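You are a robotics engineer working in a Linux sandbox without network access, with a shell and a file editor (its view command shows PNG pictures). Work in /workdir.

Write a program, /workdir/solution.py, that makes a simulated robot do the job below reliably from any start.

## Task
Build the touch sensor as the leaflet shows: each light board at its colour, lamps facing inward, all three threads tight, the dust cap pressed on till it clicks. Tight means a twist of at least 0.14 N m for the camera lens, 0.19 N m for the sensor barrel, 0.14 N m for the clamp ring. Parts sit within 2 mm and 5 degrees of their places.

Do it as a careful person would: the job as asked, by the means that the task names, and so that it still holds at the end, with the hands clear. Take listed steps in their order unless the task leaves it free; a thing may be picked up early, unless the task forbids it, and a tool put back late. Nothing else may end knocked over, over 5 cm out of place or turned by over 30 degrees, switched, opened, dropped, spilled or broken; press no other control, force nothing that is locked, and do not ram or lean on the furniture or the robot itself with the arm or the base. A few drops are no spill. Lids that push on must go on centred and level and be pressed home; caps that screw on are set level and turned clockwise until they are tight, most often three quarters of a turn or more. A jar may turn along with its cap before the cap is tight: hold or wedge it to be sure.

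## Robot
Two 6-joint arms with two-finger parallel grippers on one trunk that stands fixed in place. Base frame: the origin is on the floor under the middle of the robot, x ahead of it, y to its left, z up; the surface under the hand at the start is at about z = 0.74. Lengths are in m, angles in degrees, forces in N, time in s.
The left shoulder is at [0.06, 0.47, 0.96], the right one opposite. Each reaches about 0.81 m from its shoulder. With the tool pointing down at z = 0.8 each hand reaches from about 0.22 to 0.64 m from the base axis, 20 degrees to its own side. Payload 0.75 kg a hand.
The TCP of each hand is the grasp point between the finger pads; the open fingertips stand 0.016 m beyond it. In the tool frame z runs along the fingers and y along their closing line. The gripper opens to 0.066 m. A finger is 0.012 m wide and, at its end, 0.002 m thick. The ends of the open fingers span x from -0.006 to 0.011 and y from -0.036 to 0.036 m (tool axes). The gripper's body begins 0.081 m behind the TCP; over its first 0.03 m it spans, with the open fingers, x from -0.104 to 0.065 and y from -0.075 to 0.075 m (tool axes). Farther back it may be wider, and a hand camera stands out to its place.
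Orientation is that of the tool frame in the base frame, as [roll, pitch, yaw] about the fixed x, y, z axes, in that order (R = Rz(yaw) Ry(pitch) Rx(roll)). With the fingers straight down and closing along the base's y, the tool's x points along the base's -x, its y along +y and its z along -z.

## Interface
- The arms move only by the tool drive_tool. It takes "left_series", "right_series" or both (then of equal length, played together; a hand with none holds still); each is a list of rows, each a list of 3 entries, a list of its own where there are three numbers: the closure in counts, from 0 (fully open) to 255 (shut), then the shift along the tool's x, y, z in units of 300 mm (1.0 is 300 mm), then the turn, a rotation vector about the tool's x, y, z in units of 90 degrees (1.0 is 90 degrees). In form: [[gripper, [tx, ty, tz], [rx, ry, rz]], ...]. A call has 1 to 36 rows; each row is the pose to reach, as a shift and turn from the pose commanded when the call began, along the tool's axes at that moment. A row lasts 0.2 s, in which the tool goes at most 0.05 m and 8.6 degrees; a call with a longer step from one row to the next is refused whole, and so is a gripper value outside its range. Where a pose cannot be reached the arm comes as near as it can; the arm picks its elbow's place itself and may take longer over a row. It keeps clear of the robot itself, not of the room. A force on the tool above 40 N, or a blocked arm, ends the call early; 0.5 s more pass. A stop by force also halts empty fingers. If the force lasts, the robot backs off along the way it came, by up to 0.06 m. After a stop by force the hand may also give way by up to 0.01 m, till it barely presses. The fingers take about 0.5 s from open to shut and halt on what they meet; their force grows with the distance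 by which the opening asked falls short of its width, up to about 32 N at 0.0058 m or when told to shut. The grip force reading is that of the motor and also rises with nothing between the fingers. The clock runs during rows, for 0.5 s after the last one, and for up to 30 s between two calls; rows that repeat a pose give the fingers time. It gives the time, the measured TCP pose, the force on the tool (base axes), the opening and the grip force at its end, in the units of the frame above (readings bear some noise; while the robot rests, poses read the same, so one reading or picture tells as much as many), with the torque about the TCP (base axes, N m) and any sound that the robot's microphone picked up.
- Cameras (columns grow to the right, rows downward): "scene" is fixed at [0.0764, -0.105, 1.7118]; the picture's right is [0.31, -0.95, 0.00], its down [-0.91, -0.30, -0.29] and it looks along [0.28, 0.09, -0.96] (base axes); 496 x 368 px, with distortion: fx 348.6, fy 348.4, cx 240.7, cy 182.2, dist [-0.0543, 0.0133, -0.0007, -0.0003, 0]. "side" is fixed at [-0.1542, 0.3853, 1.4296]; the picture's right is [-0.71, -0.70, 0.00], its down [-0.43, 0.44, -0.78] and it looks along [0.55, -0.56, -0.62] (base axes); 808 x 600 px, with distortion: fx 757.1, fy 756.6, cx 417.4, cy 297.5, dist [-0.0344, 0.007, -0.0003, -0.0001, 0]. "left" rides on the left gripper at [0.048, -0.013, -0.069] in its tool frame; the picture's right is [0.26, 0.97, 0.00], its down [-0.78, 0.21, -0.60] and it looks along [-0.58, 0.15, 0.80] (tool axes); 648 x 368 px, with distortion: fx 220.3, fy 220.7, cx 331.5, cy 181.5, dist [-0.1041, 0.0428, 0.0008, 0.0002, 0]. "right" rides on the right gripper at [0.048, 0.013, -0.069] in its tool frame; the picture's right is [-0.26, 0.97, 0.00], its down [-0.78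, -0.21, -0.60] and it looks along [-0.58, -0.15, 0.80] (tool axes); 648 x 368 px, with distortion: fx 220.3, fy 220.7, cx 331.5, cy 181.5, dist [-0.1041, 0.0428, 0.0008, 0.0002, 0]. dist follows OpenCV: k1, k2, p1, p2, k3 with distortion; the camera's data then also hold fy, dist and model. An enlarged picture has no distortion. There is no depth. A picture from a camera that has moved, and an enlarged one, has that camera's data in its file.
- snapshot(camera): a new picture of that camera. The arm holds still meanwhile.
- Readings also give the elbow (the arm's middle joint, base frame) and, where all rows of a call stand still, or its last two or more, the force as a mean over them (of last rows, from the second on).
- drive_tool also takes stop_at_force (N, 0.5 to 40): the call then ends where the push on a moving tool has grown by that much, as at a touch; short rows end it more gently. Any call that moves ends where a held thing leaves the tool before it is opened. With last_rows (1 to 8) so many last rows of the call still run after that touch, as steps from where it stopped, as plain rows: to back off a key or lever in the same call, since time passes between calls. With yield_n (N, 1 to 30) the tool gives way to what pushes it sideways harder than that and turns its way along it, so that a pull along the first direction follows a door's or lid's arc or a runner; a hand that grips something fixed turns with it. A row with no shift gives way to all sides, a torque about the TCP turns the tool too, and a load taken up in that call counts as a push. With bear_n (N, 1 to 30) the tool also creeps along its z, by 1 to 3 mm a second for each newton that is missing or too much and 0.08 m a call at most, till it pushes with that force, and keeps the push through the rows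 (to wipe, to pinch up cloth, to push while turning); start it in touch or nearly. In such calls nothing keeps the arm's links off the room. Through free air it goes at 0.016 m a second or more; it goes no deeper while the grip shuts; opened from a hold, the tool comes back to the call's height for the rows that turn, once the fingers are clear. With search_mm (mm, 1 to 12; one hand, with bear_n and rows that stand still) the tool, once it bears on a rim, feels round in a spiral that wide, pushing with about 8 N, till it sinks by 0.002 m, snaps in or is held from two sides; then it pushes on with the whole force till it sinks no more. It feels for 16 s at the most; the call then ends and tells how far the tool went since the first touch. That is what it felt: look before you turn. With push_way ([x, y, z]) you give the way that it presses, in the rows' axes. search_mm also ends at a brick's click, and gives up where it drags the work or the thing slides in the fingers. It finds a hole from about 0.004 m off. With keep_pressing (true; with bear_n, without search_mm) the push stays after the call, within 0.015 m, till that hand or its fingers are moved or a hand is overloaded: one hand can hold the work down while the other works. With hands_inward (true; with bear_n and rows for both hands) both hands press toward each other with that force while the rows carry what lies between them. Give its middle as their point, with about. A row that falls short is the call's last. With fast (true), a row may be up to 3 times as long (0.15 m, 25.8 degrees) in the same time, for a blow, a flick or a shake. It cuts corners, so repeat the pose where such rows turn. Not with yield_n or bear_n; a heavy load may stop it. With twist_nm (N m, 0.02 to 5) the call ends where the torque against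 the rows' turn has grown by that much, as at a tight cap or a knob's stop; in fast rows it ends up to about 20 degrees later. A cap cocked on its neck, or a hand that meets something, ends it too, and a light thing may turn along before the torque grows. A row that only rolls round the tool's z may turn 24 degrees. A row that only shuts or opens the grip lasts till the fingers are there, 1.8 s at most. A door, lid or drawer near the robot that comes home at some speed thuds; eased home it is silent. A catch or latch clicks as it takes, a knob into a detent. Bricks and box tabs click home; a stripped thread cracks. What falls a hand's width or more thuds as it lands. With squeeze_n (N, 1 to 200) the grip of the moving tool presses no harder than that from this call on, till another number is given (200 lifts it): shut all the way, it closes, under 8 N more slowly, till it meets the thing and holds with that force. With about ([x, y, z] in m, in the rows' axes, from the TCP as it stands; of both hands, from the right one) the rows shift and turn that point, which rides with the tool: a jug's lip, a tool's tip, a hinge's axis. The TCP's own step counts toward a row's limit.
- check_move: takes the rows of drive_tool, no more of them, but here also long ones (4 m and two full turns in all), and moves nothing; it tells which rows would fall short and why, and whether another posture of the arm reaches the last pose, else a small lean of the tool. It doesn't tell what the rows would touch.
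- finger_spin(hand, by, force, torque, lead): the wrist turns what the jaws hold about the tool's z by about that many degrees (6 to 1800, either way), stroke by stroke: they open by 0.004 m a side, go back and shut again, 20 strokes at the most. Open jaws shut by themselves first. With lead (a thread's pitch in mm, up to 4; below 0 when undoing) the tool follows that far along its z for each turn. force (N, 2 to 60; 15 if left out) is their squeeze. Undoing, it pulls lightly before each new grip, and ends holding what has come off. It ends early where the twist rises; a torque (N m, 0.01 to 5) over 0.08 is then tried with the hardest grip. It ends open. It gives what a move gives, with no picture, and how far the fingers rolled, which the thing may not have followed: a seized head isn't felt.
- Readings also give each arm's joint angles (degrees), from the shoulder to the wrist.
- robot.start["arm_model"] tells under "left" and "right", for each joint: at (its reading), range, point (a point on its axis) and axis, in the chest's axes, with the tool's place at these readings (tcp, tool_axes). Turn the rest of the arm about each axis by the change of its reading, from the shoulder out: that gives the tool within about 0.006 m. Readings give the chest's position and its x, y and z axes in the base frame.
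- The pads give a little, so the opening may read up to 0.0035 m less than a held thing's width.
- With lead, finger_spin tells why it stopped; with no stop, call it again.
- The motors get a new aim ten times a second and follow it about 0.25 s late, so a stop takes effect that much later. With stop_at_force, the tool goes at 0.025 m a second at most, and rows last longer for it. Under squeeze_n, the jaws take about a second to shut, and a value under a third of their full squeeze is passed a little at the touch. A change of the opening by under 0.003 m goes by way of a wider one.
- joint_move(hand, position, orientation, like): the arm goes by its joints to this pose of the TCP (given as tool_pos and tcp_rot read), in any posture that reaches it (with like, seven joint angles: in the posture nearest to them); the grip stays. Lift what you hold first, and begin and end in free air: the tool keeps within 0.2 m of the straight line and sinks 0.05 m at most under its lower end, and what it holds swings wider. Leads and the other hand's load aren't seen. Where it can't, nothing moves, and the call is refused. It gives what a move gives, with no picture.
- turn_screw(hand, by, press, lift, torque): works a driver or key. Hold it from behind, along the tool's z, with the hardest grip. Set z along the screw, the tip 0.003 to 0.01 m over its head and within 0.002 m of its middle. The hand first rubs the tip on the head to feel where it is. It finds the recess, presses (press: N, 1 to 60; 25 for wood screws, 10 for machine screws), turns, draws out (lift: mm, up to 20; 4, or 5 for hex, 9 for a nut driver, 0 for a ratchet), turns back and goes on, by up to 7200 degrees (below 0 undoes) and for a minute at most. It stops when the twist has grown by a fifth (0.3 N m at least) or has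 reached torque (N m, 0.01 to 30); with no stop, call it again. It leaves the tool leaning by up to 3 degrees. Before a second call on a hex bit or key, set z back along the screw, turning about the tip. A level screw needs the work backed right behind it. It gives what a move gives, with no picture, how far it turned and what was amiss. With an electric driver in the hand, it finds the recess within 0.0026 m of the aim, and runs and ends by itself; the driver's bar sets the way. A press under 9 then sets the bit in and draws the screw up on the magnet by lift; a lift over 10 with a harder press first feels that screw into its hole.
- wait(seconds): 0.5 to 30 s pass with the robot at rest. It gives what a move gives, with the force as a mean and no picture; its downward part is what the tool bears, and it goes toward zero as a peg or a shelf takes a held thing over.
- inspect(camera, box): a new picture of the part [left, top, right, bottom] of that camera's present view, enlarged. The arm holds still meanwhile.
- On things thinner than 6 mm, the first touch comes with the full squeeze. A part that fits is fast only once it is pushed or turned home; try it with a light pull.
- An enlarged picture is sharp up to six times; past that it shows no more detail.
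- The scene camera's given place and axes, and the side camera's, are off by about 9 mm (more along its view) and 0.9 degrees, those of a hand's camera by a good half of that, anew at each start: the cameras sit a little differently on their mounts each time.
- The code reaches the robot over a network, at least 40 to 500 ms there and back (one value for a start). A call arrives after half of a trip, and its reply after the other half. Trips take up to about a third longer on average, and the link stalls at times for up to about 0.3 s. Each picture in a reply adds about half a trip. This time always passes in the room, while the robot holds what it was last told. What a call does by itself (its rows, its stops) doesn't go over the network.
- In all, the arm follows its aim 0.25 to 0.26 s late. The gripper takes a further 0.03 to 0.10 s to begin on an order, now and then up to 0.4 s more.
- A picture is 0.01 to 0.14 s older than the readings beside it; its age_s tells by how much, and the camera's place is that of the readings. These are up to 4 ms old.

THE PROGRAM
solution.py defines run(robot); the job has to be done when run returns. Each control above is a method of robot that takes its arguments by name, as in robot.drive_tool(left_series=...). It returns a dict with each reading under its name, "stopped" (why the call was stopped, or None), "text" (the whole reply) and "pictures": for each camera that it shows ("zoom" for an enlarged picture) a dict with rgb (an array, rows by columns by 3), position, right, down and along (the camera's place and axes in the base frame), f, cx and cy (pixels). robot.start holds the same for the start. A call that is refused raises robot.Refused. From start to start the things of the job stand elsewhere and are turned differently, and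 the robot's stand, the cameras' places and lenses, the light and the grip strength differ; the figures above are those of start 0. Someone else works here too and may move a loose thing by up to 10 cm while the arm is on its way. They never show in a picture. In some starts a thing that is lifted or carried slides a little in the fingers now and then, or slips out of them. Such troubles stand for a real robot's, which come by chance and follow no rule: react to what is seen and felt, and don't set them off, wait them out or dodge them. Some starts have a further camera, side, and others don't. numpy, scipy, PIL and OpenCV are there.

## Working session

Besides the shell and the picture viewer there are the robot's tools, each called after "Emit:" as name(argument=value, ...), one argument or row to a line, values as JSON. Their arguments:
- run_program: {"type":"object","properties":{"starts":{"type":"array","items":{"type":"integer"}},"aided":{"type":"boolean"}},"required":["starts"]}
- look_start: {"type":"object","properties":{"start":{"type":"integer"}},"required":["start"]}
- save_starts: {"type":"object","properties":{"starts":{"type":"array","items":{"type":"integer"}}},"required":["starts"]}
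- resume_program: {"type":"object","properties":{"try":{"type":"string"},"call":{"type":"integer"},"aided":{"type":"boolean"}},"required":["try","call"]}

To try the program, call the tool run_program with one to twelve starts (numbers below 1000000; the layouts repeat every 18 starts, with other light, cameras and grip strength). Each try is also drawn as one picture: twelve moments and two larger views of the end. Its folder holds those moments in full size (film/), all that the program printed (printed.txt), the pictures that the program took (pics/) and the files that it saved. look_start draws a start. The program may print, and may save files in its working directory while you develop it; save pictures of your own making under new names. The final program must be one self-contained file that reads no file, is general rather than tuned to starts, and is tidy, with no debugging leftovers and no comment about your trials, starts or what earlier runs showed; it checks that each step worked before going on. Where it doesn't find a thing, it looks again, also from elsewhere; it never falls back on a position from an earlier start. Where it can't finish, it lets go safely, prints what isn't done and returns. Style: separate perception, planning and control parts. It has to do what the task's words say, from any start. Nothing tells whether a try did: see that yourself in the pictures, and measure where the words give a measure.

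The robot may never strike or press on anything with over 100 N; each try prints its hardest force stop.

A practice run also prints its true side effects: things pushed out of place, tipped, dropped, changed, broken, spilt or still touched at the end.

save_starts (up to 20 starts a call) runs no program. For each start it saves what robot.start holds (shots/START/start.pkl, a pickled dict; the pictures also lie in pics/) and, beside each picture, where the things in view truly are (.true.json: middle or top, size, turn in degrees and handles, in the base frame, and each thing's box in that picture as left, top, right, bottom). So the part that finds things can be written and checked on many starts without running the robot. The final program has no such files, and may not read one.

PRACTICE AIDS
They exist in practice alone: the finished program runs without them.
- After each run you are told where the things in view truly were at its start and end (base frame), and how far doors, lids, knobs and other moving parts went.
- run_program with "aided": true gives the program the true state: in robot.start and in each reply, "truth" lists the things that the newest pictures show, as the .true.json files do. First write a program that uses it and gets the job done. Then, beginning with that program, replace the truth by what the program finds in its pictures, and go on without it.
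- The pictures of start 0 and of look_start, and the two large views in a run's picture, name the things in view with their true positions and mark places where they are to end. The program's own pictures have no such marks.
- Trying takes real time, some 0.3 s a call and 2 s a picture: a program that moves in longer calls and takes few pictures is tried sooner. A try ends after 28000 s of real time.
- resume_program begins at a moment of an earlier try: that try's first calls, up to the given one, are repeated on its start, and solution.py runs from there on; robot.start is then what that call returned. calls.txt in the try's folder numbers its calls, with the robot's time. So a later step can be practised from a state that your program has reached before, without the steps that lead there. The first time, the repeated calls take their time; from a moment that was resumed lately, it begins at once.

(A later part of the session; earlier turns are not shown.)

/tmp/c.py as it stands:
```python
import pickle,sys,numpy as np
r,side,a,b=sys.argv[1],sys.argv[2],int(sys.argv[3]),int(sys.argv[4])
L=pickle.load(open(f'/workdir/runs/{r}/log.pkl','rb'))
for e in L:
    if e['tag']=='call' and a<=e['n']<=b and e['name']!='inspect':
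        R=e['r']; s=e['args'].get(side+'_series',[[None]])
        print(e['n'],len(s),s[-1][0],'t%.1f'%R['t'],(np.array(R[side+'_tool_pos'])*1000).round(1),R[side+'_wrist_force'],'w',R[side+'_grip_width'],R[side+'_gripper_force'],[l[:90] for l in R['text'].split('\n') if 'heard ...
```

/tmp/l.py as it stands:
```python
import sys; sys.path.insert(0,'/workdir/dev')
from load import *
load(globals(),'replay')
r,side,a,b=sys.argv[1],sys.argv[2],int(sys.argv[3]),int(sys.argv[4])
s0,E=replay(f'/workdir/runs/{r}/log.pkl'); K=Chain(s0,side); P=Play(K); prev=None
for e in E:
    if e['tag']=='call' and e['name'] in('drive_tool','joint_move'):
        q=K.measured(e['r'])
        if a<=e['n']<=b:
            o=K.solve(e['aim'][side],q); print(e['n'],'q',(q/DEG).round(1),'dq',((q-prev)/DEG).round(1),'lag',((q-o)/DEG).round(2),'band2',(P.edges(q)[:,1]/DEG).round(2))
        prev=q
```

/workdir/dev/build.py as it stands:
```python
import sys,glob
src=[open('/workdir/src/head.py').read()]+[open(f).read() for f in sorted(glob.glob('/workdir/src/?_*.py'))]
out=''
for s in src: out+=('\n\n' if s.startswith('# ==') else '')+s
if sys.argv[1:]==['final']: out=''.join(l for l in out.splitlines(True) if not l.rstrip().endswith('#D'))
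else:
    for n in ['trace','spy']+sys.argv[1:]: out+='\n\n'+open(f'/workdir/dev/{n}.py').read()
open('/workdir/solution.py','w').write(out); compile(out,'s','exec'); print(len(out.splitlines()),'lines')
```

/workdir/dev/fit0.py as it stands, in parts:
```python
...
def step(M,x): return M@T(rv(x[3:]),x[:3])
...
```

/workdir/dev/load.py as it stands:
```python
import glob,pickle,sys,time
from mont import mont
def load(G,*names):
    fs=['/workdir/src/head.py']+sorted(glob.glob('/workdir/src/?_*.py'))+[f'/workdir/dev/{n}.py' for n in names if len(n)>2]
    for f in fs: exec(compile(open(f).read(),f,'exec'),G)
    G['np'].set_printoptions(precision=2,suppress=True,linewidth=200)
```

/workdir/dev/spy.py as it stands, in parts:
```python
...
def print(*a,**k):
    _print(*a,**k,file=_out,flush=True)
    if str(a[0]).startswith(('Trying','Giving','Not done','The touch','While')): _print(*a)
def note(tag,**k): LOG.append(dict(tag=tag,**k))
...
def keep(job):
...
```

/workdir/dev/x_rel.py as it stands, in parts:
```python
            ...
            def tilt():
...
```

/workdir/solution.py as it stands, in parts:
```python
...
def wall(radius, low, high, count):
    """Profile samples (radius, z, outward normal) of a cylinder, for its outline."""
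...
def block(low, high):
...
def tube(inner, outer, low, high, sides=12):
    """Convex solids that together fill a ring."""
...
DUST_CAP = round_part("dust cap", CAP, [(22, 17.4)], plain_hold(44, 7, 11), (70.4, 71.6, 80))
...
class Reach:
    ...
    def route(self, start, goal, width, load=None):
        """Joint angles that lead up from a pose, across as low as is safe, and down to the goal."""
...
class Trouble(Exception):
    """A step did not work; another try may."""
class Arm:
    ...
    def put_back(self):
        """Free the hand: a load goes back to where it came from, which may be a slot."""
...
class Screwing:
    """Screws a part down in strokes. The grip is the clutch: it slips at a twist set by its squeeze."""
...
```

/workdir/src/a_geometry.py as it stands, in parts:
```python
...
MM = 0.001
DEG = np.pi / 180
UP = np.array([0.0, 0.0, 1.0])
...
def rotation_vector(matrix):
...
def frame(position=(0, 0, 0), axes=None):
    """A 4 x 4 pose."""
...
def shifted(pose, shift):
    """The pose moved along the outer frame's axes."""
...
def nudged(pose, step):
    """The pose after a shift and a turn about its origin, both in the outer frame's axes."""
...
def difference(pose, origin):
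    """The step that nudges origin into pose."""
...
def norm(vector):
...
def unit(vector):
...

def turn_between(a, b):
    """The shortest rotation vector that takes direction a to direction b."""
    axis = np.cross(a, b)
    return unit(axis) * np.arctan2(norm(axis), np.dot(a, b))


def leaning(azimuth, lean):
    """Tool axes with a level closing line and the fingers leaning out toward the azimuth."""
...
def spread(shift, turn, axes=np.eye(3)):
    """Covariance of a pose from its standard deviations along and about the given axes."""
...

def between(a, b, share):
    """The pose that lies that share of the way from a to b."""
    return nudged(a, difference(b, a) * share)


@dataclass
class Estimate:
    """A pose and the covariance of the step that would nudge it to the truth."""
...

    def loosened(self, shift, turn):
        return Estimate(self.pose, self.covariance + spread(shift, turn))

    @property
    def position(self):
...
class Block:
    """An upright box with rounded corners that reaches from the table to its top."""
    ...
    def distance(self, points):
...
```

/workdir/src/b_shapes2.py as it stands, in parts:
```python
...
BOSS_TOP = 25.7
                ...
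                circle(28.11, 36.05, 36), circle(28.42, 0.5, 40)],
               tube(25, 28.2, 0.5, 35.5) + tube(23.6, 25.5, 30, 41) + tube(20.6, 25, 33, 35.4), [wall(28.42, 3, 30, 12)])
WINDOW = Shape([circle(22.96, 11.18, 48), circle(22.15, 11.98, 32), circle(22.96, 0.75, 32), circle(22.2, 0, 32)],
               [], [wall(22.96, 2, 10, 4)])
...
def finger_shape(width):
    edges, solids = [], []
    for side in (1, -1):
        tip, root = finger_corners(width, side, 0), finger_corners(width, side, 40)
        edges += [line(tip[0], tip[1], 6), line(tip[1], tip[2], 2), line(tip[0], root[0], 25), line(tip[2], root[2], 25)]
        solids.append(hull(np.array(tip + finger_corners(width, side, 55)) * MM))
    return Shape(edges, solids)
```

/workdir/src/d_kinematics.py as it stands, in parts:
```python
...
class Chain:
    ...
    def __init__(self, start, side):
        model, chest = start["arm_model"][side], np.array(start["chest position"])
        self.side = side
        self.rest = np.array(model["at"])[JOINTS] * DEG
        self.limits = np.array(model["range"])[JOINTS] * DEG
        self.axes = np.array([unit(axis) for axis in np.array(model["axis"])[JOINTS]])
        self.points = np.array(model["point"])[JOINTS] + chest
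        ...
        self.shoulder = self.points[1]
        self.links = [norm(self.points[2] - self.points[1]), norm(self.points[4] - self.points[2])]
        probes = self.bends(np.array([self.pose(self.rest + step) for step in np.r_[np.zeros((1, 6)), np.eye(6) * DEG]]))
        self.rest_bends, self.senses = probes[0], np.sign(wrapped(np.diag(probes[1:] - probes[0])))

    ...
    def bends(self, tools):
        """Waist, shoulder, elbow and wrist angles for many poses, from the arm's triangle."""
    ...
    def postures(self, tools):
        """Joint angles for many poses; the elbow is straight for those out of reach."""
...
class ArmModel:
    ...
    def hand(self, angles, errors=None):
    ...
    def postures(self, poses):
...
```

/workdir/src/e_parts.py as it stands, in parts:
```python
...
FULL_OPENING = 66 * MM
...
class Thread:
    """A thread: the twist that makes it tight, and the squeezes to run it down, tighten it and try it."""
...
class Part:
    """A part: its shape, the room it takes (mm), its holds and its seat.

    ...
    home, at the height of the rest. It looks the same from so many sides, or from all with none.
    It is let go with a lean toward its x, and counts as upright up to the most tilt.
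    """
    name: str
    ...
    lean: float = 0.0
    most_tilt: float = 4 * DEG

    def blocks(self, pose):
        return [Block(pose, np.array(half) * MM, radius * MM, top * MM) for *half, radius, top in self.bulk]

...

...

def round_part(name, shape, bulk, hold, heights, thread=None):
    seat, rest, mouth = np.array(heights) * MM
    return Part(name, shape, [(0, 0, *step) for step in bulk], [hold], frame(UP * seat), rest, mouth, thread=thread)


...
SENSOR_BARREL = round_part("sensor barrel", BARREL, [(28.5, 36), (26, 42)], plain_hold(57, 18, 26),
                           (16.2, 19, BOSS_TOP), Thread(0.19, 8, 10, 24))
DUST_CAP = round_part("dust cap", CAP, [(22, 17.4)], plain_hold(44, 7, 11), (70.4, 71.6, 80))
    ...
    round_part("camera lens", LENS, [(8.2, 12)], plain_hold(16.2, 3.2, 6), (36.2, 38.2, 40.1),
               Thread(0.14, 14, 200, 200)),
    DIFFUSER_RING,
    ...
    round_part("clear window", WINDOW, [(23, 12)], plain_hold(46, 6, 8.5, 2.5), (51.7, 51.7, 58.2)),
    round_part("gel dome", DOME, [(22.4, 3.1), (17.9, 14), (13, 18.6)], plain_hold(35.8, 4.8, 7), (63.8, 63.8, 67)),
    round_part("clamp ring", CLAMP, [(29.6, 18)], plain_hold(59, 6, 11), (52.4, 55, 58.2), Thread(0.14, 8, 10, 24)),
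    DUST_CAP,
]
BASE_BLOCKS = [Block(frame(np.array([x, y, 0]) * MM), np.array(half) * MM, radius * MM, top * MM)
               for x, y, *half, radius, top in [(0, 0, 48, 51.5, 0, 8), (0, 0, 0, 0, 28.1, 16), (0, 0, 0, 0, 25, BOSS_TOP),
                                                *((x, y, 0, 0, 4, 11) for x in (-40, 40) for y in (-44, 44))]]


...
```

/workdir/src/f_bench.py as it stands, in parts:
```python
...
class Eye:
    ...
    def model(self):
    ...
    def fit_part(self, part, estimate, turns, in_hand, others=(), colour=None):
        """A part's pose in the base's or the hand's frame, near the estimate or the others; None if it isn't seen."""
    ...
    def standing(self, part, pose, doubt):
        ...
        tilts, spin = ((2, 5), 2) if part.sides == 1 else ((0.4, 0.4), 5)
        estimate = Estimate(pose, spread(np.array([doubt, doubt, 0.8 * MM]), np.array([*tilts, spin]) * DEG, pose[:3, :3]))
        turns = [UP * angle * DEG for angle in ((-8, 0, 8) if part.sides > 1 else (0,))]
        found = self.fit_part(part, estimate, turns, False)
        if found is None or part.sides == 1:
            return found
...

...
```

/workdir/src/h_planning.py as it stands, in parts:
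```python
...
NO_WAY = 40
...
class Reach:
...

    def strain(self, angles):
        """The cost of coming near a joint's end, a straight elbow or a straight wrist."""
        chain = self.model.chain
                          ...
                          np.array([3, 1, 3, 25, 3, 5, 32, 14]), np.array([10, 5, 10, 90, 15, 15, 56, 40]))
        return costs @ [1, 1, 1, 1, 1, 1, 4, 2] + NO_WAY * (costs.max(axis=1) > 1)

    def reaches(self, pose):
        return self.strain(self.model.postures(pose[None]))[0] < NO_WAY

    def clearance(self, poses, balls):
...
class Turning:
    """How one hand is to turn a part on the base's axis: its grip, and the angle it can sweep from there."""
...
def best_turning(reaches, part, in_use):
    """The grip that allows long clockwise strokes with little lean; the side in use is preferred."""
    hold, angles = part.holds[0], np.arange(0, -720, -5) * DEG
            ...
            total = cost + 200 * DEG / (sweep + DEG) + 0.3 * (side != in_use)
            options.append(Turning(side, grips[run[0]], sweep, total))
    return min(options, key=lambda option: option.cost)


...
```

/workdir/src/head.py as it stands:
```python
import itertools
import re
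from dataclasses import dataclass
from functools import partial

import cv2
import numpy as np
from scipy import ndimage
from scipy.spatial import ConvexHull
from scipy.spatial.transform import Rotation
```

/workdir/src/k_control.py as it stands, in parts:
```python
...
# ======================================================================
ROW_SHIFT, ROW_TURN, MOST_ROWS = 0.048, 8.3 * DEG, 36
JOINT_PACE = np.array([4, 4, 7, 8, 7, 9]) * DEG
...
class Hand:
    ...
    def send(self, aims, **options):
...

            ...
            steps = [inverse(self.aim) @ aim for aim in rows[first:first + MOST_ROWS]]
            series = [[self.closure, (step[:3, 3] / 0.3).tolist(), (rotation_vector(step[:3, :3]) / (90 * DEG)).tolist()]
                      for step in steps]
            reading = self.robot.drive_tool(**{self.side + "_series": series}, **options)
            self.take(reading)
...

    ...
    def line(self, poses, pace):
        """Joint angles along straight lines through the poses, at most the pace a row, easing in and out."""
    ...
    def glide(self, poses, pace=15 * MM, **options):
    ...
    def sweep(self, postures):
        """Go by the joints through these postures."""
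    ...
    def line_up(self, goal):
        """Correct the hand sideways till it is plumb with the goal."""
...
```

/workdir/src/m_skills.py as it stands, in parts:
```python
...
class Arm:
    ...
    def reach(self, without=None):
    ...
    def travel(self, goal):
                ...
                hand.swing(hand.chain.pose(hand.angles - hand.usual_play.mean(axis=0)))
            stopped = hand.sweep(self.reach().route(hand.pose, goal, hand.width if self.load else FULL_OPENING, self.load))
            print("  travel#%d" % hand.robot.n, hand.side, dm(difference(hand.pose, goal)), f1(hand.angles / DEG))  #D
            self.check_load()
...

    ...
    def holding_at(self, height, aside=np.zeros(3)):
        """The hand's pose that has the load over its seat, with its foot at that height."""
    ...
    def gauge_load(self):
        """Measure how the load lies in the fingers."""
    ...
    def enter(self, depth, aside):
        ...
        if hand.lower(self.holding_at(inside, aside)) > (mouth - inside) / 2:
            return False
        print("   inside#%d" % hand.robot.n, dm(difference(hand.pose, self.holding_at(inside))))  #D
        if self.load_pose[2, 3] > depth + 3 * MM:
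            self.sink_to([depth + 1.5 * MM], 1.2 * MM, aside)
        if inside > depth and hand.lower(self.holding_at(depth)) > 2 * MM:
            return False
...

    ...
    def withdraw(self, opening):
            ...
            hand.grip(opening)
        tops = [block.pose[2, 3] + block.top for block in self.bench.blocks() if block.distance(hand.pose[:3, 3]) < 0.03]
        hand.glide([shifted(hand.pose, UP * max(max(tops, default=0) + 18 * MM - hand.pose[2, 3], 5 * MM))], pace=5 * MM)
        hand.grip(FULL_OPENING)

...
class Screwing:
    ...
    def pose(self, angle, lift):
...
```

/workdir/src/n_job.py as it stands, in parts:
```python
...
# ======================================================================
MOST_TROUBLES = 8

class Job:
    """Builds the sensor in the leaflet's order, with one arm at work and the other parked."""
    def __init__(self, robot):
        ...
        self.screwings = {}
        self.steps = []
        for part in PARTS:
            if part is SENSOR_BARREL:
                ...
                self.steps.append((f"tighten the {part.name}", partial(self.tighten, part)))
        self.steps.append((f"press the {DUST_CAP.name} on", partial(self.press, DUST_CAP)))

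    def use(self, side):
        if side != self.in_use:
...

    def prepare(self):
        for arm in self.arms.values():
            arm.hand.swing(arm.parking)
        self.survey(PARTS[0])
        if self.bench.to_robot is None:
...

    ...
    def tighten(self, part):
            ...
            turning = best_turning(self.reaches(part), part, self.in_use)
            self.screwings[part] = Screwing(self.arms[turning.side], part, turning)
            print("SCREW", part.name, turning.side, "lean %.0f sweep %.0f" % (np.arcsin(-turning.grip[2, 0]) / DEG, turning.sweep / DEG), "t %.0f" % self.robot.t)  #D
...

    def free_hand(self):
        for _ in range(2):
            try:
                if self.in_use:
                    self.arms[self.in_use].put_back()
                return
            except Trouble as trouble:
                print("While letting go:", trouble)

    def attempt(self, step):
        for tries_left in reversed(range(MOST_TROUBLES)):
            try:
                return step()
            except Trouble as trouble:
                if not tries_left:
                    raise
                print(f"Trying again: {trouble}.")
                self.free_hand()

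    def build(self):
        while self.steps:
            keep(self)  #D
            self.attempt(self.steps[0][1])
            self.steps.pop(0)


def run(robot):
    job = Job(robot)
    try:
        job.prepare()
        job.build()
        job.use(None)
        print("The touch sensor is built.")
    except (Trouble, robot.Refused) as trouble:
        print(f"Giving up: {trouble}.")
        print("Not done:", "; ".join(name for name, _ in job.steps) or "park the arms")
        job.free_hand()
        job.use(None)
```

```bash
cd /workdir && python3 - <<'E'
def sub(f,a,b):
    s=open(f).read(); assert s.count(a)==1,(f,a,s.count(a)); open(f,'w').write(s.replace(a,b))
sub('src/h_planning.py','''    def strain(self, angles):
        """The cost of coming near a joint's end, a straight elbow or a straight wrist."""''','''    def strain(self, angles, most=1.0):
        """The cost of coming near a joint's end, a straight elbow or a straight wrist."""''')
sub('src/h_planning.py','''NO_WAY * (costs.max(axis=1) > 1)''','''NO_WAY * (costs.max(axis=1) > most)''')
sub('src/h_planning.py','''        return self.strain(self.model.postures(pose[None]))[0] < NO_WAY
''','''        """Tells whether the hand can get to a pose, with more strain than a plan would allow."""
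        return self.strain(self.model.postures(pose[None]), 1.5)[0] < NO_WAY
''')
sub('src/e_parts.py','''    It is let go with a lean toward its x, and counts as upright up to the most tilt.
''','''    It is let go with a lean toward its x, and counts as upright up to the most tilt. One that is
    not guided has nothing on its seat to centre it.
''')
sub('src/e_parts.py','''    most_tilt: float = 4 * DEG
''','''    most_tilt: float = 4 * DEG
    guided: bool = True
''')
sub('src/e_parts.py','''heights, thread=None):
    seat, rest, mouth = np.array(heights) * MM
    return Part(name, shape, [(0, 0, *step) for step in bulk], [hold], frame(UP * seat), rest, mouth, thread=thread)''','''heights, **more):
    seat, rest, mouth = np.array(heights) * MM
    return Part(name, shape, [(0, 0, *step) for step in bulk], [hold], frame(UP * seat), rest, mouth, **more)''')
sub('src/e_parts.py','BOSS_TOP), Thread(0.19','BOSS_TOP), thread=Thread(0.19')
sub('src/e_parts.py','               Thread(0.14, 14','               thread=Thread(0.14, 14')
sub('src/e_parts.py','(52.4, 55, 58.2), Thread(0.14, 8, 10, 24)),','(52.4, 55, 58.2),\n               thread=Thread(0.14, 8, 10, 24)),')
sub('src/e_parts.py','(63.8, 63.8, 67)),','(63.8, 63.8, 67),\n               guided=False),')
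sub('src/m_skills.py','''            return False
        self.gauge_load()
''','''            return False
        if not self.load.part.guided:
            hand.line_up(self.holding_at(depth))
        self.gauge_load()
''')
E
for s in 44 50; do grep -B7 -m1 "held up" runs/050_start$s/out.txt | cut -c1-150; done; grep -B22 -A12 -m1 "not seen upright" runs/050_start44/out.txt | grep -v "base 0" | cut -c1-150;  grep -h "KEEP place the gel" runs/050_start{44,45,48}/out.txt
```

```text
  travel#287 left [ 1.4 -0.1  2.6][-0.1 -0.4  0.3] [ 44.7  49.4  54.9   5.7  70.1 -40.3]
   see#288 base 0.83 275 [-0.  -0.3 -0.1][-0.1 -0.  -0. ]
   see#289 diffuser ring 0.74 115 [3.4 2.2 2.4][-3.9 13.8 -0.4]
  INSPECT diffuser ring [-3.6  1.9  2.4][-10.  -10.2  -0.4] TRUTH [503.   2.] z [33. 54.] yaw 146.0 tilt 14
NUDGE left [-7.3 -3.5 44.4][ 81.7 129.5 -21.9]
  travel#290 left [0.2 0.9 0.6][ 0.3  0.1 -0.2] [ 43.7  47.3  66.3  17.9  37.7 -27.8]
   see#291 base 0.84 228 [0.  0.2 0.2][-0.  0. -0.]
Trying again: the fingers are held up on their way down.
  INSPECT clear window [0.2 0.2 1.1][ 0.  0. -0.] TRUTH [498. 100.] z [52. 64.] yaw 44.0 tilt 0
KEEP place the gel dome call 528
PLACE gel dome r50 c3.5 t 967
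  travel#529 left [-0.6 -0.6 -0.5][-0.1 -0.2  0. ] [-29.4 -13.3 112.2   3.9  81.9  -8.8]
  travel#531 right [-0.8 -0.3 -0.5][-0.4 -0.1  0.3] [  21.    53.3   71.6   54.6   64.8 -119.8]
   see#532 gel dome 0.81 97 [ 0.2 -4.2  0.5][0. 0. 0.]
   see#533 gel dome 0.78 97 [0.  0.  0.1][-0.  0.  0.]
Trying again: the fingers are held up on their way down.
   see#286 diffuser ring 0.80 129 [3.4 1.6 2.2][-4.1 13.6 -0.3]
  INSPECT diffuser ring [-3.   2.2  2.2][ -9.7 -10.3  -0.3] TRUTH [503.   2.] z [33. 54.] yaw 146.0 tilt 14
  travel#287 left [ 1.4 -0.1  2.6][-0.1 -0.4  0.3] [ 44.7  49.4  54.9   5.7  70.1 -40.3]
   see#289 diffuser ring 0.74 115 [3.4 2.2 2.4][-3.9 13.8 -0.4]
  INSPECT diffuser ring [-3.6  1.9  2.4][-10.  -10.2  -0.4] TRUTH [503.   2.] z [33. 54.] yaw 146.0 tilt 14
NUDGE left [-7.3 -3.5 44.4][ 81.7 129.5 -21.9]
  travel#290 left [0.2 0.9 0.6][ 0.3  0.1 -0.2] [ 43.7  47.3  66.3  17.9  37.7 -27.8]
Trying again: the fingers are held up on their way down.
   see#302 diffuser ring 0.73 114 [3.6 1.9 2.3][-3.8 13.8  0.4]
  INSPECT diffuser ring [-3.4  2.2  2.3][-10.2 -10.1   0.4] TRUTH [503.   2.] z [33. 54.] yaw 146.0 tilt 14
  travel#303 left [ 0.5 -0.2  0.7][ 0.  -0.2 -0.1] [ 44.8  49.6  54.9   5.8  70.1 -40.7]
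   see#305 diffuser ring 0.76 116 [3.5 1.9 2.2][-3.8 13.7  0.4]
  INSPECT diffuser ring [-3.4  2.1  2.2][-10.1 -10.    0.4] TRUTH [503.   2.] z [33. 54.] yaw 146.0 tilt 14
NUDGE left [-7.5 -3.2 44.4][ 84.8 127.9 -22.7]
  travel#306 left [ 0.7  0.7 -0.9][-0.  -0.2 -0. ] [ 43.2  47.5  66.3  20.1  37.8 -32.1]
   nudged [-0.2 -0.7  1.1][-0.1  0.3  0.2]
Trying again: the diffuser ring is not seen upright.
   see#320 diffuser ring 0.83 111 [-0.9  0.2  0.3][ 0.1 -0.1 -0. ]
  INSPECT diffuser ring [ 0.2 -0.9  0.3][ 0.1  0.2 -0. ] TRUTH [497.   0.] z [36. 48.] yaw 150.0 tilt 0
KEEP place the red light board call 320
PLACE red light board l40 c3.9 az0 lo24 ah5 dr4 t 697
  travel#321 left [ 0.1 -0.8  0.8][-0.5  0.3 -0. ] [ 60.6  32.1 104.6 -58.9  37.7 111.3]
   see#322 red light board 0.77 83 [-1.2  1.7 -0.3][ 0.3 -0.5  0.4]
   see#323 red light board 0.75 83 [ 0.   0.1 -0.1][0.1 0.1 0.3]
  at grip [ 0.1 -1.   0.8][-0.5 -0.2  0.5]
  gripped 15.1 18.3
  travel#333 left [-0.5  0.6 -0.4][-0.3  0.1  0.2] [ 54.1  54.9  50.  -34.8  55.1  73.4]
KEEP place the gel dome call 562
KEEP place the gel dome call 459
KEEP place the gel dome call 569
```

```bash
cd /workdir && python3 /tmp/l.py 050_start44 left 291 299 | cut -c1-170; python3 /tmp/c.py 050_start44 left 291 299; python3 /tmp/l.py 050_start50 right 533 543| cut -c1-170; python3 /tmp/c.py 050_start50 right 533 543
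```

```text
292 q [ 43.9  49.3  66.9  18.5  35.3 -28.2] dq [ 0.1  1.9  0.6  0.6 -2.4 -0.4] lag [-0.09  0.47 -0.18 -0.54  0.92  0.61] band2 [0.26 3.01]
293 q [ 43.7  49.5  67.1  19.   34.9 -29.1] dq [-0.1  0.3  0.2  0.5 -0.4 -0.9] lag [ 0.04  0.65 -0.03 -0.08  0.61 -0.17] band2 [0.26 3.01]
294 q [ 43.8  49.5  67.   18.7  34.5 -28.4] dq [ 0.1 -0.  -0.1 -0.3 -0.4  0.7] lag [-0.17  2.8   0.49 -0.23  0.38  0.18] band2 [0.26 3.01]
295 q [ 43.9  49.2  67.2  19.3  34.3 -29.1] dq [ 0.1 -0.3  0.2  0.6 -0.2 -0.7] lag [-0.11  2.76  0.13  0.16 -0.01 -0.12] band2 [0.26 3.01]
296 q [ 43.9  49.2  66.8  18.2  34.6 -28.1] dq [ 0.  -0.  -0.5 -1.1  0.3  1. ] lag [ 0.21  0.88  0.5  -0.5  -0.17  0.43] band2 [0.26 3.01]
297 q [ 43.8  49.2  66.8  19.1  34.2 -29. ] dq [-0.1  0.   0.1  0.9 -0.4 -0.9] lag [ 0.11  0.52 -0.05 -0.07  0.4   0.05] band2 [0.26 3.01]
298 q [ 43.8  49.3  67.7  19.6  33.3 -29.5] dq [-0.   0.   0.8  0.5 -0.9 -0.5] lag [ 0.1   0.42 -0.03 -0.09  0.38  0.16] band2 [0.26 3.  ]
299 q [ 43.8  47.3  67.   18.6  35.9 -28.4] dq [ 0.  -1.9 -0.6 -1.   2.6  1.1] lag [ 0.07  3.01  0.48  0.    0.19 -0.19] band2 [0.26 3.  ]
292 8 0 t646.3 [491.4   4.6 808.3] [1.2, -0.5, 4.3] w 0.0659 0.1 
293 5 0 t648.2 [491.6   5.8 804.5] [-7.1, 5.0, 4.3] w 0.0659 0.0 
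294 6 0 t650.3 [493.3   4.7 806. ] [-1.7, 1.9, -7.0] w 0.0659 0.0 
295 4 0 t652.0 [492.    3.1 808.5] [12.5, -12.6, -7.6] w 0.0659 0.0 
296 4 0 t653.7 [494.2   3.3 810.8] [-12.9, 11.6, 1.3] w 0.0659 0.0 
297 5 0 t655.8 [494.5   2.2 811.1] [4.7, -3.7, 4.9] w 0.0659 0.0 
298 4 0 t657.5 [493.5   3.5 807. ] [3.4, -3.9, 5.2] w 0.0659 0.0 
299 9 0 t660.2 [493.    3.  827.7] [-1.5, -0.1, -8.1] w 0.0659 0.1 
534 q [  21.    53.4   71.5   54.7   64.8 -120.1] dq [-0.   0.1 -0.1  0.   0.  -0.3] lag [-0.08  0.49  0.53 -0.56  0.29  0.05] band2 [0.25 2.94]
535 q [  20.4   56.2   71.2   55.7   63.4 -122.6] dq [-0.6  2.8 -0.3  1.  -1.4 -2.4] lag [ 0.13  0.3   0.75 -0.37 -0.03  0.12] band2 [0.24 2.94]
536 q [  20.6   56.3   71.1   55.8   63.4 -122.4] dq [ 0.1  0.  -0.1  0.1  0.   0.2] lag [-0.02  0.24  0.67 -0.26 -0.42 -0.1 ] band2 [0.25 2.94]
537 q [  20.5   56.3   71.1   56.    63.5 -122.2] dq [-0.   0.   0.1  0.2  0.1  0.2] lag [ 0.2   0.29 -0.14 -0.12 -0.38  0.14] band2 [0.24 2.94]
538 q [  20.5   56.4   71.2   56.2   63.6 -122.1] dq [-0.1  0.   0.1  0.2  0.   0.1] lag [ 0.17  0.32 -0.09  0.39 -0.35  0.52] band2 [0.24 2.93]
539 q [  20.5   56.3   71.2   56.    63.8 -122.2] dq [ 0.  -0.   0.  -0.2  0.2 -0.1] lag [-0.02  0.28  0.56  0.22 -0.17  0.48] band2 [0.24 2.93]
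540 q [  20.5   56.6   70.8   55.9   64.  -122.1] dq [-0.   0.2 -0.5 -0.1  0.3  0.1] lag [-0.03 -0.04  0.35  0.01  0.27  0.88] band2 [0.25 2.94]
541 q [  20.5   56.7   70.5   56.    64.1 -122. ] dq [ 0.   0.1 -0.2  0.1  0.1  0.1] lag [-0.   -0.38  0.2  -0.09  0.6   1.34] band2 [0.25 2.94]
542 q [  20.5   56.7   70.5   56.1   64.1 -122.1] dq [-0.   0.   0.   0.1 -0.  -0.1] lag [ 0.02 -0.43  0.06 -0.04  0.68  1.46] band2 [0.25 2.94]
543 q [  20.4   53.7   71.5   55.2   65.2 -120.2] dq [-0.  -3.   1.  -0.9  1.1  1.9] lag [-0.05  2.84 -0.02 -0.03 -0.27 -0.12] band2 [0.25 2.94]
534 1 78 t984.4 [ 503.8 -141.1  785.4] [-11.9, -5.9, 5.6] w 0.0459 0.1 
535 9 78 t986.9 [ 505.6 -146.3  760.9] [-9.8, -4.0, 6.6] w 0.0459 0.0 
536 5 78 t988.5 [ 505.4 -144.7  761.4] [-6.0, -2.8, 4.4] w 0.0459 0.1 
537 4 78 t990.0 [ 504.9 -144.8  761. ] [10.2, 4.0, 3.5] w 0.0456 0.0 
538 4 78 t991.4 [ 504.9 -145.1  760.7] [13.5, 5.2, 3.3] w 0.0456 0.1 
539 5 78 t993.0 [ 504.1 -145.5  760.7] [-15.8, -5.9, 8.3] w 0.0459 0.1 
540 3 78 t994.3 [ 504.8 -145.2  760.7] [-18.3, -7.5, 12.8] w 0.0464 2.2 
541 3 78 t995.5 [ 505.1 -144.6  760.6] [-9.5, -4.4, 13.7] w 0.0464 1.5 
542 1 78 t996.4 [ 505.2 -144.5  760.7] [-3.0, -2.7, 12.7] w 0.0464 1.7 
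543 10 78 t999.1 [ 505.5 -145.   783.9] [17.8, 7.0, -9.4] w 0.0459 0.1 
```

```bash
cd /workdir && grep -l "not in the fingers" runs/*/out.txt; grep -h -B3 "not in the fingers" runs/0[345]*/out.txt | cut -c1-140 | head -40; echo; for f in runs/050_*/out.txt runs/041_*/out.txt; do awk -v f=$f '/PLACE/{first=1} /held/ && first{first=0; s=$0; sub(/^[^\[]*/,"",s); gsub(/[\[\]]/," ",s); split(s,a," "); if (a[1]*a[1]+a[3]*a[3]>4 || a[5]*a[5]>16) print substr(f,6,11), $0}' $f; done | cut -c1-130
```

```text
runs/031_start8/out.txt
runs/050_start40/out.txt
  gripped 44.3 19.3
   STOPPED stopped in row 13 (right hand): the held thing left the tool; the commanded pose is now the measured one
  travel#876 right [-20.    8.2  -0.6][-0.9  1.4 -3.4] [49.6 46.5 64.  -5.5 41.6 15.6]
Trying again: the clear window is not in the fingers.
--
  at grip [ 0.3  0.1 -0.1][ 0.   0.2 -0. ]
  gripped 1.9 20.3
   STOPPED stopped in row 6 (left hand): the held thing left the tool; the commanded pose is now the measured one
Trying again: the blue light board is not in the fingers.

050_start36    see#257 blue light board held 0.92 62 [-1.6 -0.7  1.3][ 1.5 -3.6 -1. ]
050_start36    see#388 green light board held 0.80 56 [-3.   0.2  2.2][-1.1 -6.3 -0.6]
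050_start37    see#98 camera lens held 0.60 69 [-1.1 -0.3  1.7][-0.1  0.7  0. ]
050_start39    see#110 camera lens held 0.63 67 [-1.7 -0.2  2. ][-1.   0.3  0.3]
050_start40    see#103 camera lens held 0.68 70 [-1.   0.2  1.9][-0.3 -0.5  0.3]
050_start42    see#740 dust cap held 0.69 80 [ 0.4  0.9 -2. ][ 0.  -0.1  0. ]
050_start43    see#358 sensor barrel held 0.84 213 [ 2.5  0.1 -0.5][-0. -0.  0.]
050_start43    see#597 clamp ring held 0.82 155 [ 2.4  0.2 -0.7][-0.2 -0.   0.1]
050_start44    see#612 gel dome held 0.63 78 [-0.2  0.2  2.3][-0.2  0.9  0.2]
050_start46    see#302 red light board held 0.82 100 [-1.5 -1.3  1.1][ 2.1 -5.3 -1.3]
050_start50    see#86 camera module held 0.81 89 [ 0.3 -0.1  2.6][ 0.  -3.  -0.2]
041_start21    see#98 camera lens held 0.64 76 [-1.3  0.3  1.6][ 0.2  0.5 -0.1]
041_start26    see#269 diffuser ring held 0.77 106 [ 1.6 -0.1  2. ][ 0.3  0.5 -0.3]
041_start26    see#469 red light board held 0.79 102 [-1.9  2.2  0.9][-4.6 -3.3  2.2]
041_start28    see#98 camera lens held 0.60 72 [-1.2  0.   1.7][ 0.4  0.4 -0.3]
041_start28    see#299 blue light board held 0.82 66 [-0.8 -1.   1.2][ 2.3 -7.6 -1.3]
041_start28    see#677 clamp ring held 0.85 153 [3.1 0.1 3.1][-0.1 -0.9  0.1]
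041_start29    see#493 gel dome held 0.71 89 [2.5 0.  5.7][-0.4  1.7  0.3]
041_start30    see#578 gel dome held 0.76 79 [2.6 0.2 5.4][-0.3  3.6  0.2]
041_start31    see#113 camera lens held 0.62 66 [-0.9 -0.2  1.8][-0.4  1.2  0.1]
041_start34    see#309 blue light board held 0.73 58 [-0.6  0.2 -1.5][ 0.6 -5.9  0.7]
041_start35    see#266 blue light board held 0.92 52 [-1.1  0.2  3.9][ 0.1 -0.6  0.2]
041_start35    see#730 dust cap held 0.65 78 [ 1.1 -0.   4.4][-0.8  0.4  0.3]
```

```bash
cd /workdir && python3 - <<'E'
def sub(f,a,b):
    s=open(f).read(); assert s.count(a)==1,(f,a,s.count(a)); open(f,'w').write(s.replace(a,b))
sub('src/h_planning.py','''            options.append(Turning(side, grips[run[0]], sweep, total))
    return min(options, key=lambda option: option.cost)''','''            options.append(Turning(side, grips[run[0]], sweep, total))
    return min(options, key=lambda option: option.cost, default=None)''')
sub('src/h_planning.py','''"""The grip that allows long clockwise strokes with little lean; the side in use is preferred."""''','''"""The grip, if any, that allows long clockwise strokes with little lean; the side in use is preferred."""''')
sub('src/n_job.py','''            self.screwings[part] = Screwing(''','''            if turning is None:
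                raise Trouble(f"no hand can turn the {part.name}")
            self.screwings[part] = Screwing(''')
sub('src/n_job.py','''        self.steps = []
''','''        self.steps = [("find the base", self.prepare)]
''')
sub('src/n_job.py','''        self.steps.append((f"press the {DUST_CAP.name} on", partial(self.press, DUST_CAP)))
''','''        self.steps.append((f"press the {DUST_CAP.name} on", partial(self.press, DUST_CAP)))
        self.steps.append(("take the hands clear", partial(self.use, None)))
''')
s=open('src/n_job.py').read()
i=s.index('    def free_hand(self):')
s=s[:i]+'''    def free_hand(self):
        if self.in_use:
            self.arms[self.in_use].put_back()

    def attempt(self, step, tries=MOST_TRIES):
        """Do a step, freeing the hand and beginning anew after each trouble; tells whether it is done."""
        for number in range(tries):
            try:
                if number:
                    self.free_hand()
                step()
                return True
            except (Trouble, self.robot.Refused) as trouble:
                print(f"Trouble: {trouble}.")
        return False

    def build(self):
        """Take the steps in turn till one fails; gives the names of those that are not done."""
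        while self.steps:
            keep(self)  #D
            if not self.attempt(self.steps[0][1]):
                break
            self.steps.pop(0)
        return [name for name, _ in self.steps]

    def give_up(self):
        if self.attempt(self.free_hand, 2):
            self.attempt(partial(self.use, None), 2)


def run(robot):
    job = Job(robot)
    undone = job.build()
    if undone:
        job.give_up()
        print("Not done:", "; ".join(undone) + ".")
    else:
        print("The touch sensor is built.")
'''
s=s.replace('MOST_TROUBLES = 8','MOST_TRIES = 8')
open('src/n_job.py','w').write(s)
sub('dev/spy.py',"('Trying',","('Trouble',")
h=open('src/head.py').read()
open('src/head.py','w').write('''"""Builds the touch sensor: finds each part, sets it on the base, screws the threads tight and presses the cap on.

The file runs from geometry over perception, kinematics and planning to control and the job itself.
"""
'''+h)
E
python3 dev/build.py final; python3 - <<'E'
import ast,re
s=open('/workdir/solution.py').read(); t=ast.parse(s)
names=set()
for n in ast.walk(t):
    if isinstance(n,(ast.FunctionDef,ast.ClassDef)): names.add(n.name)
    if isinstance(n,ast.Name) and isinstance(n.ctx,ast.Store): names.add(n.id)
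    if isinstance(n,ast.Attribute) and isinstance(n.ctx,ast.Store): names.add(n.attr)
    if isinstance(n,ast.arg): names.add(n.arg)
loads=set()
for n in ast.walk(t):
    if isinstance(n,ast.Name) and isinstance(n.ctx,ast.Load): loads.add(n.id)
    if isinstance(n,ast.Attribute) and isinstance(n.ctx,ast.Load): loads.add(n.attr)
print('unused',sorted(names-loads))
import builtins
print('undefined',sorted({n.id for n in ast.walk(t) if isinstance(n,ast.Name) and isinstance(n.ctx,ast.Load)}-names-set(dir(builtins))))
for f in ast.walk(t):
    if isinstance(f,ast.FunctionDef):
        st={n.id for n in ast.walk(f) if isinstance(n,ast.Name) and isinstance(n.ctx,ast.Store)}|{a.arg for a in f.args.args}
        ld={n.id for n in ast.walk(f) if isinstance(n,ast.Name) and isinstance(n.ctx,ast.Load)}
        if st-ld-{'_','self'}: print('local unused',f.name,st-ld)
for i,l in enumerate(s.split('\n')):
    if len(l)>120: print(i+1,len(l),l.strip()[:70])
E
```

```text
2215 lines
unused ['_', '__init__', 'between', 'loosened', 'turn_between']
undefined ['ConvexHull', 'Rotation', 'cv2', 'dataclass', 'itertools', 'ndimage', 'np', 'partial', 're', 'trouble']
347 121 tube(25, 28.2, 0.5, 35.5) + tube(23.6, 25.5, 30, 41) + tube(20.6, 25, 
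370 121 edges += [line(tip[0], tip[1], 6), line(tip[1], tip[2], 2), line(tip[0
761 121 probes = self.bends(np.array([self.pose(self.rest + step) for step in 
1061 123 for x, y, *half, radius, top in [(0, 0, 48, 51.5, 0, 8), (0, 0, 0, 0, 
1233 123 estimate = Estimate(pose, spread(np.array([doubt, doubt, 0.8 * MM]), n
1549 121 series = [[self.closure, (step[:3, 3] / 0.3).tolist(), (rotation_vecto
1698 123 stopped = hand.sweep(self.reach().route(hand.pose, goal, hand.width if
1858 121 tops = [block.pose[2, 3] + block.top for block in self.bench.blocks() 
1859 121 hand.glide([shifted(hand.pose, UP * max(max(tops, default=0) + 18 * MM
```

```bash
cd /workdir && python3 - <<'E'
import re
def sub(f,a,b):
    s=open(f).read(); assert s.count(a)==1,(f,a,s.count(a)); open(f,'w').write(s.replace(a,b))
sub('src/a_geometry.py','''def turn_between(a, b):
    """The shortest rotation vector that takes direction a to direction b."""
    axis = np.cross(a, b)
    return unit(axis) * np.arctan2(norm(axis), np.dot(a, b))


''','')
sub('src/a_geometry.py','''def between(a, b, share):
    """The pose that lies that share of the way from a to b."""
    return nudged(a, difference(b, a) * share)


''','')
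sub('src/a_geometry.py','''    def loosened(self, shift, turn):
        return Estimate(self.pose, self.covariance + spread(shift, turn))

''','')
sub('src/b_shapes2.py','''tube(20.6, 25, 33, 35.4), [wall(28.42, 3, 30, 12)])''','''tube(20.6, 25, 33, 35.4),
               [wall(28.42, 3, 30, 12)])''')
sub('src/b_shapes2.py','''line(tip[1], tip[2], 2), line(tip[0], root[0], 25), line''','''line(tip[1], tip[2], 2),
                  line(tip[0], root[0], 25), line''')
sub('src/d_kinematics.py','''        probes = self.bends(np.array([self.pose(self.rest + step) for step in np.r_[np.zeros((1, 6)), np.eye(6) * DEG]]))
''','''        steps = np.r_[np.zeros((1, 6)), np.eye(6) * DEG]
        probes = self.bends(np.array([self.pose(self.rest + step) for step in steps]))
''')
sub('src/e_parts.py','''BASE_BLOCKS = [Block(frame(np.array([x, y, 0]) * MM), np.array(half) * MM, radius * MM, top * MM)
               for x, y, *half, radius, top in [(0, 0, 48, 51.5, 0, 8), (0, 0, 0, 0, 28.1, 16), (0, 0, 0, 0, 25, BOSS_TOP),
                                                *((x, y, 0, 0, 4, 11) for x in (-40, 40) for y in (-44, 44))]]
''','''BASE_BULK = [(0, 0, 48, 51.5, 0, 8), (0, 0, 0, 0, 28.1, 16), (0, 0, 0, 0, 25, BOSS_TOP),
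             *((x, y, 0, 0, 4, 11) for x in (-40, 40) for y in (-44, 44))]
BASE_BLOCKS = [Block(frame(np.array([x, y, 0]) * MM), np.array(half) * MM, radius * MM, top * MM)
               for x, y, *half, radius, top in BASE_BULK]
''')
sub('src/f_bench.py','''        estimate = Estimate(pose, spread(np.array([doubt, doubt, 0.8 * MM]), np.array([*tilts, spin]) * DEG, pose[:3, :3]))
''','''        covariance = spread(np.array([doubt, doubt, 0.8 * MM]), np.array([*tilts, spin]) * DEG, pose[:3, :3])
''')
sub('src/f_bench.py','''found = self.fit_part(part, estimate, turns, False)
        if found is None or''','''found = self.fit_part(part, Estimate(pose, covariance), turns, False)
        if found is None or''')
sub('src/k_control.py','''            series = [[self.closure, (step[:3, 3] / 0.3).tolist(), (rotation_vector(step[:3, :3]) / (90 * DEG)).tolist()]
                      for step in steps]
''','''            series = [[self.closure, (step[:3, 3] / SHIFT_UNIT).tolist(),
                       (rotation_vector(step[:3, :3]) / TURN_UNIT).tolist()] for step in steps]
''')
sub('src/k_control.py','''ROW_SHIFT, ROW_TURN''','''SHIFT_UNIT, TURN_UNIT = 0.3, 90 * DEG
ROW_SHIFT, ROW_TURN''')
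sub('src/m_skills.py','''            stopped = hand.sweep(self.reach().route(hand.pose, goal, hand.width if self.load else FULL_OPENING, self.load))
''','''            width = hand.width if self.load else FULL_OPENING
            stopped = hand.sweep(self.reach().route(hand.pose, goal, width, self.load))
''')
sub('src/m_skills.py','''        tops = [block.pose[2, 3] + block.top for block in self.bench.blocks() if block.distance(hand.pose[:3, 3]) < 0.03]
        hand.glide([shifted(hand.pose, UP * max(max(tops, default=0) + 18 * MM - hand.pose[2, 3], 5 * MM))], pace=5 * MM)
''','''        near = [block for block in self.bench.blocks() if block.distance(hand.pose[:3, 3]) < 0.03]
        top = max((block.pose[2, 3] + block.top for block in near), default=0)
        hand.glide([shifted(hand.pose, UP * max(top + 18 * MM - hand.pose[2, 3], 5 * MM))], pace=5 * MM)
''')
sub('src/n_job.py','''    def prepare(self):
''','''    def prepare(self):
        """Park both arms, find the base and calibrate each arm on it."""
        self.use(None)
''')
E
python3 dev/build.py final; awk 'length>120' solution.py; grep -n "#" solution.py | grep -v "# ==" ; grep -n "print" solution.py; python3 -c "import solution"; cp solution.py old/final_1.py
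```

```text
2210 lines
18:# Geometry
160:# Perception: shapes (all sizes in mm; a shape's origin is the middle of its foot)
364:# Perception: fitting shapes to pictures
533:# Perception: the whole table, from the scene camera
725:# Kinematics
906:# The parts, their places and the ways to hold them
1065:# Perception: what stands where (from here on, poses are in the frame of the sensor's base)
1244:# Planning
1432:# Control: motions of one hand
1653:# Control: skills of one arm
2027:# The job
2187:                print(f"Trouble: {trouble}.")
2208:        print("Not done:", "; ".join(undone) + ".")
2210:        print("The touch sensor is built.")
```

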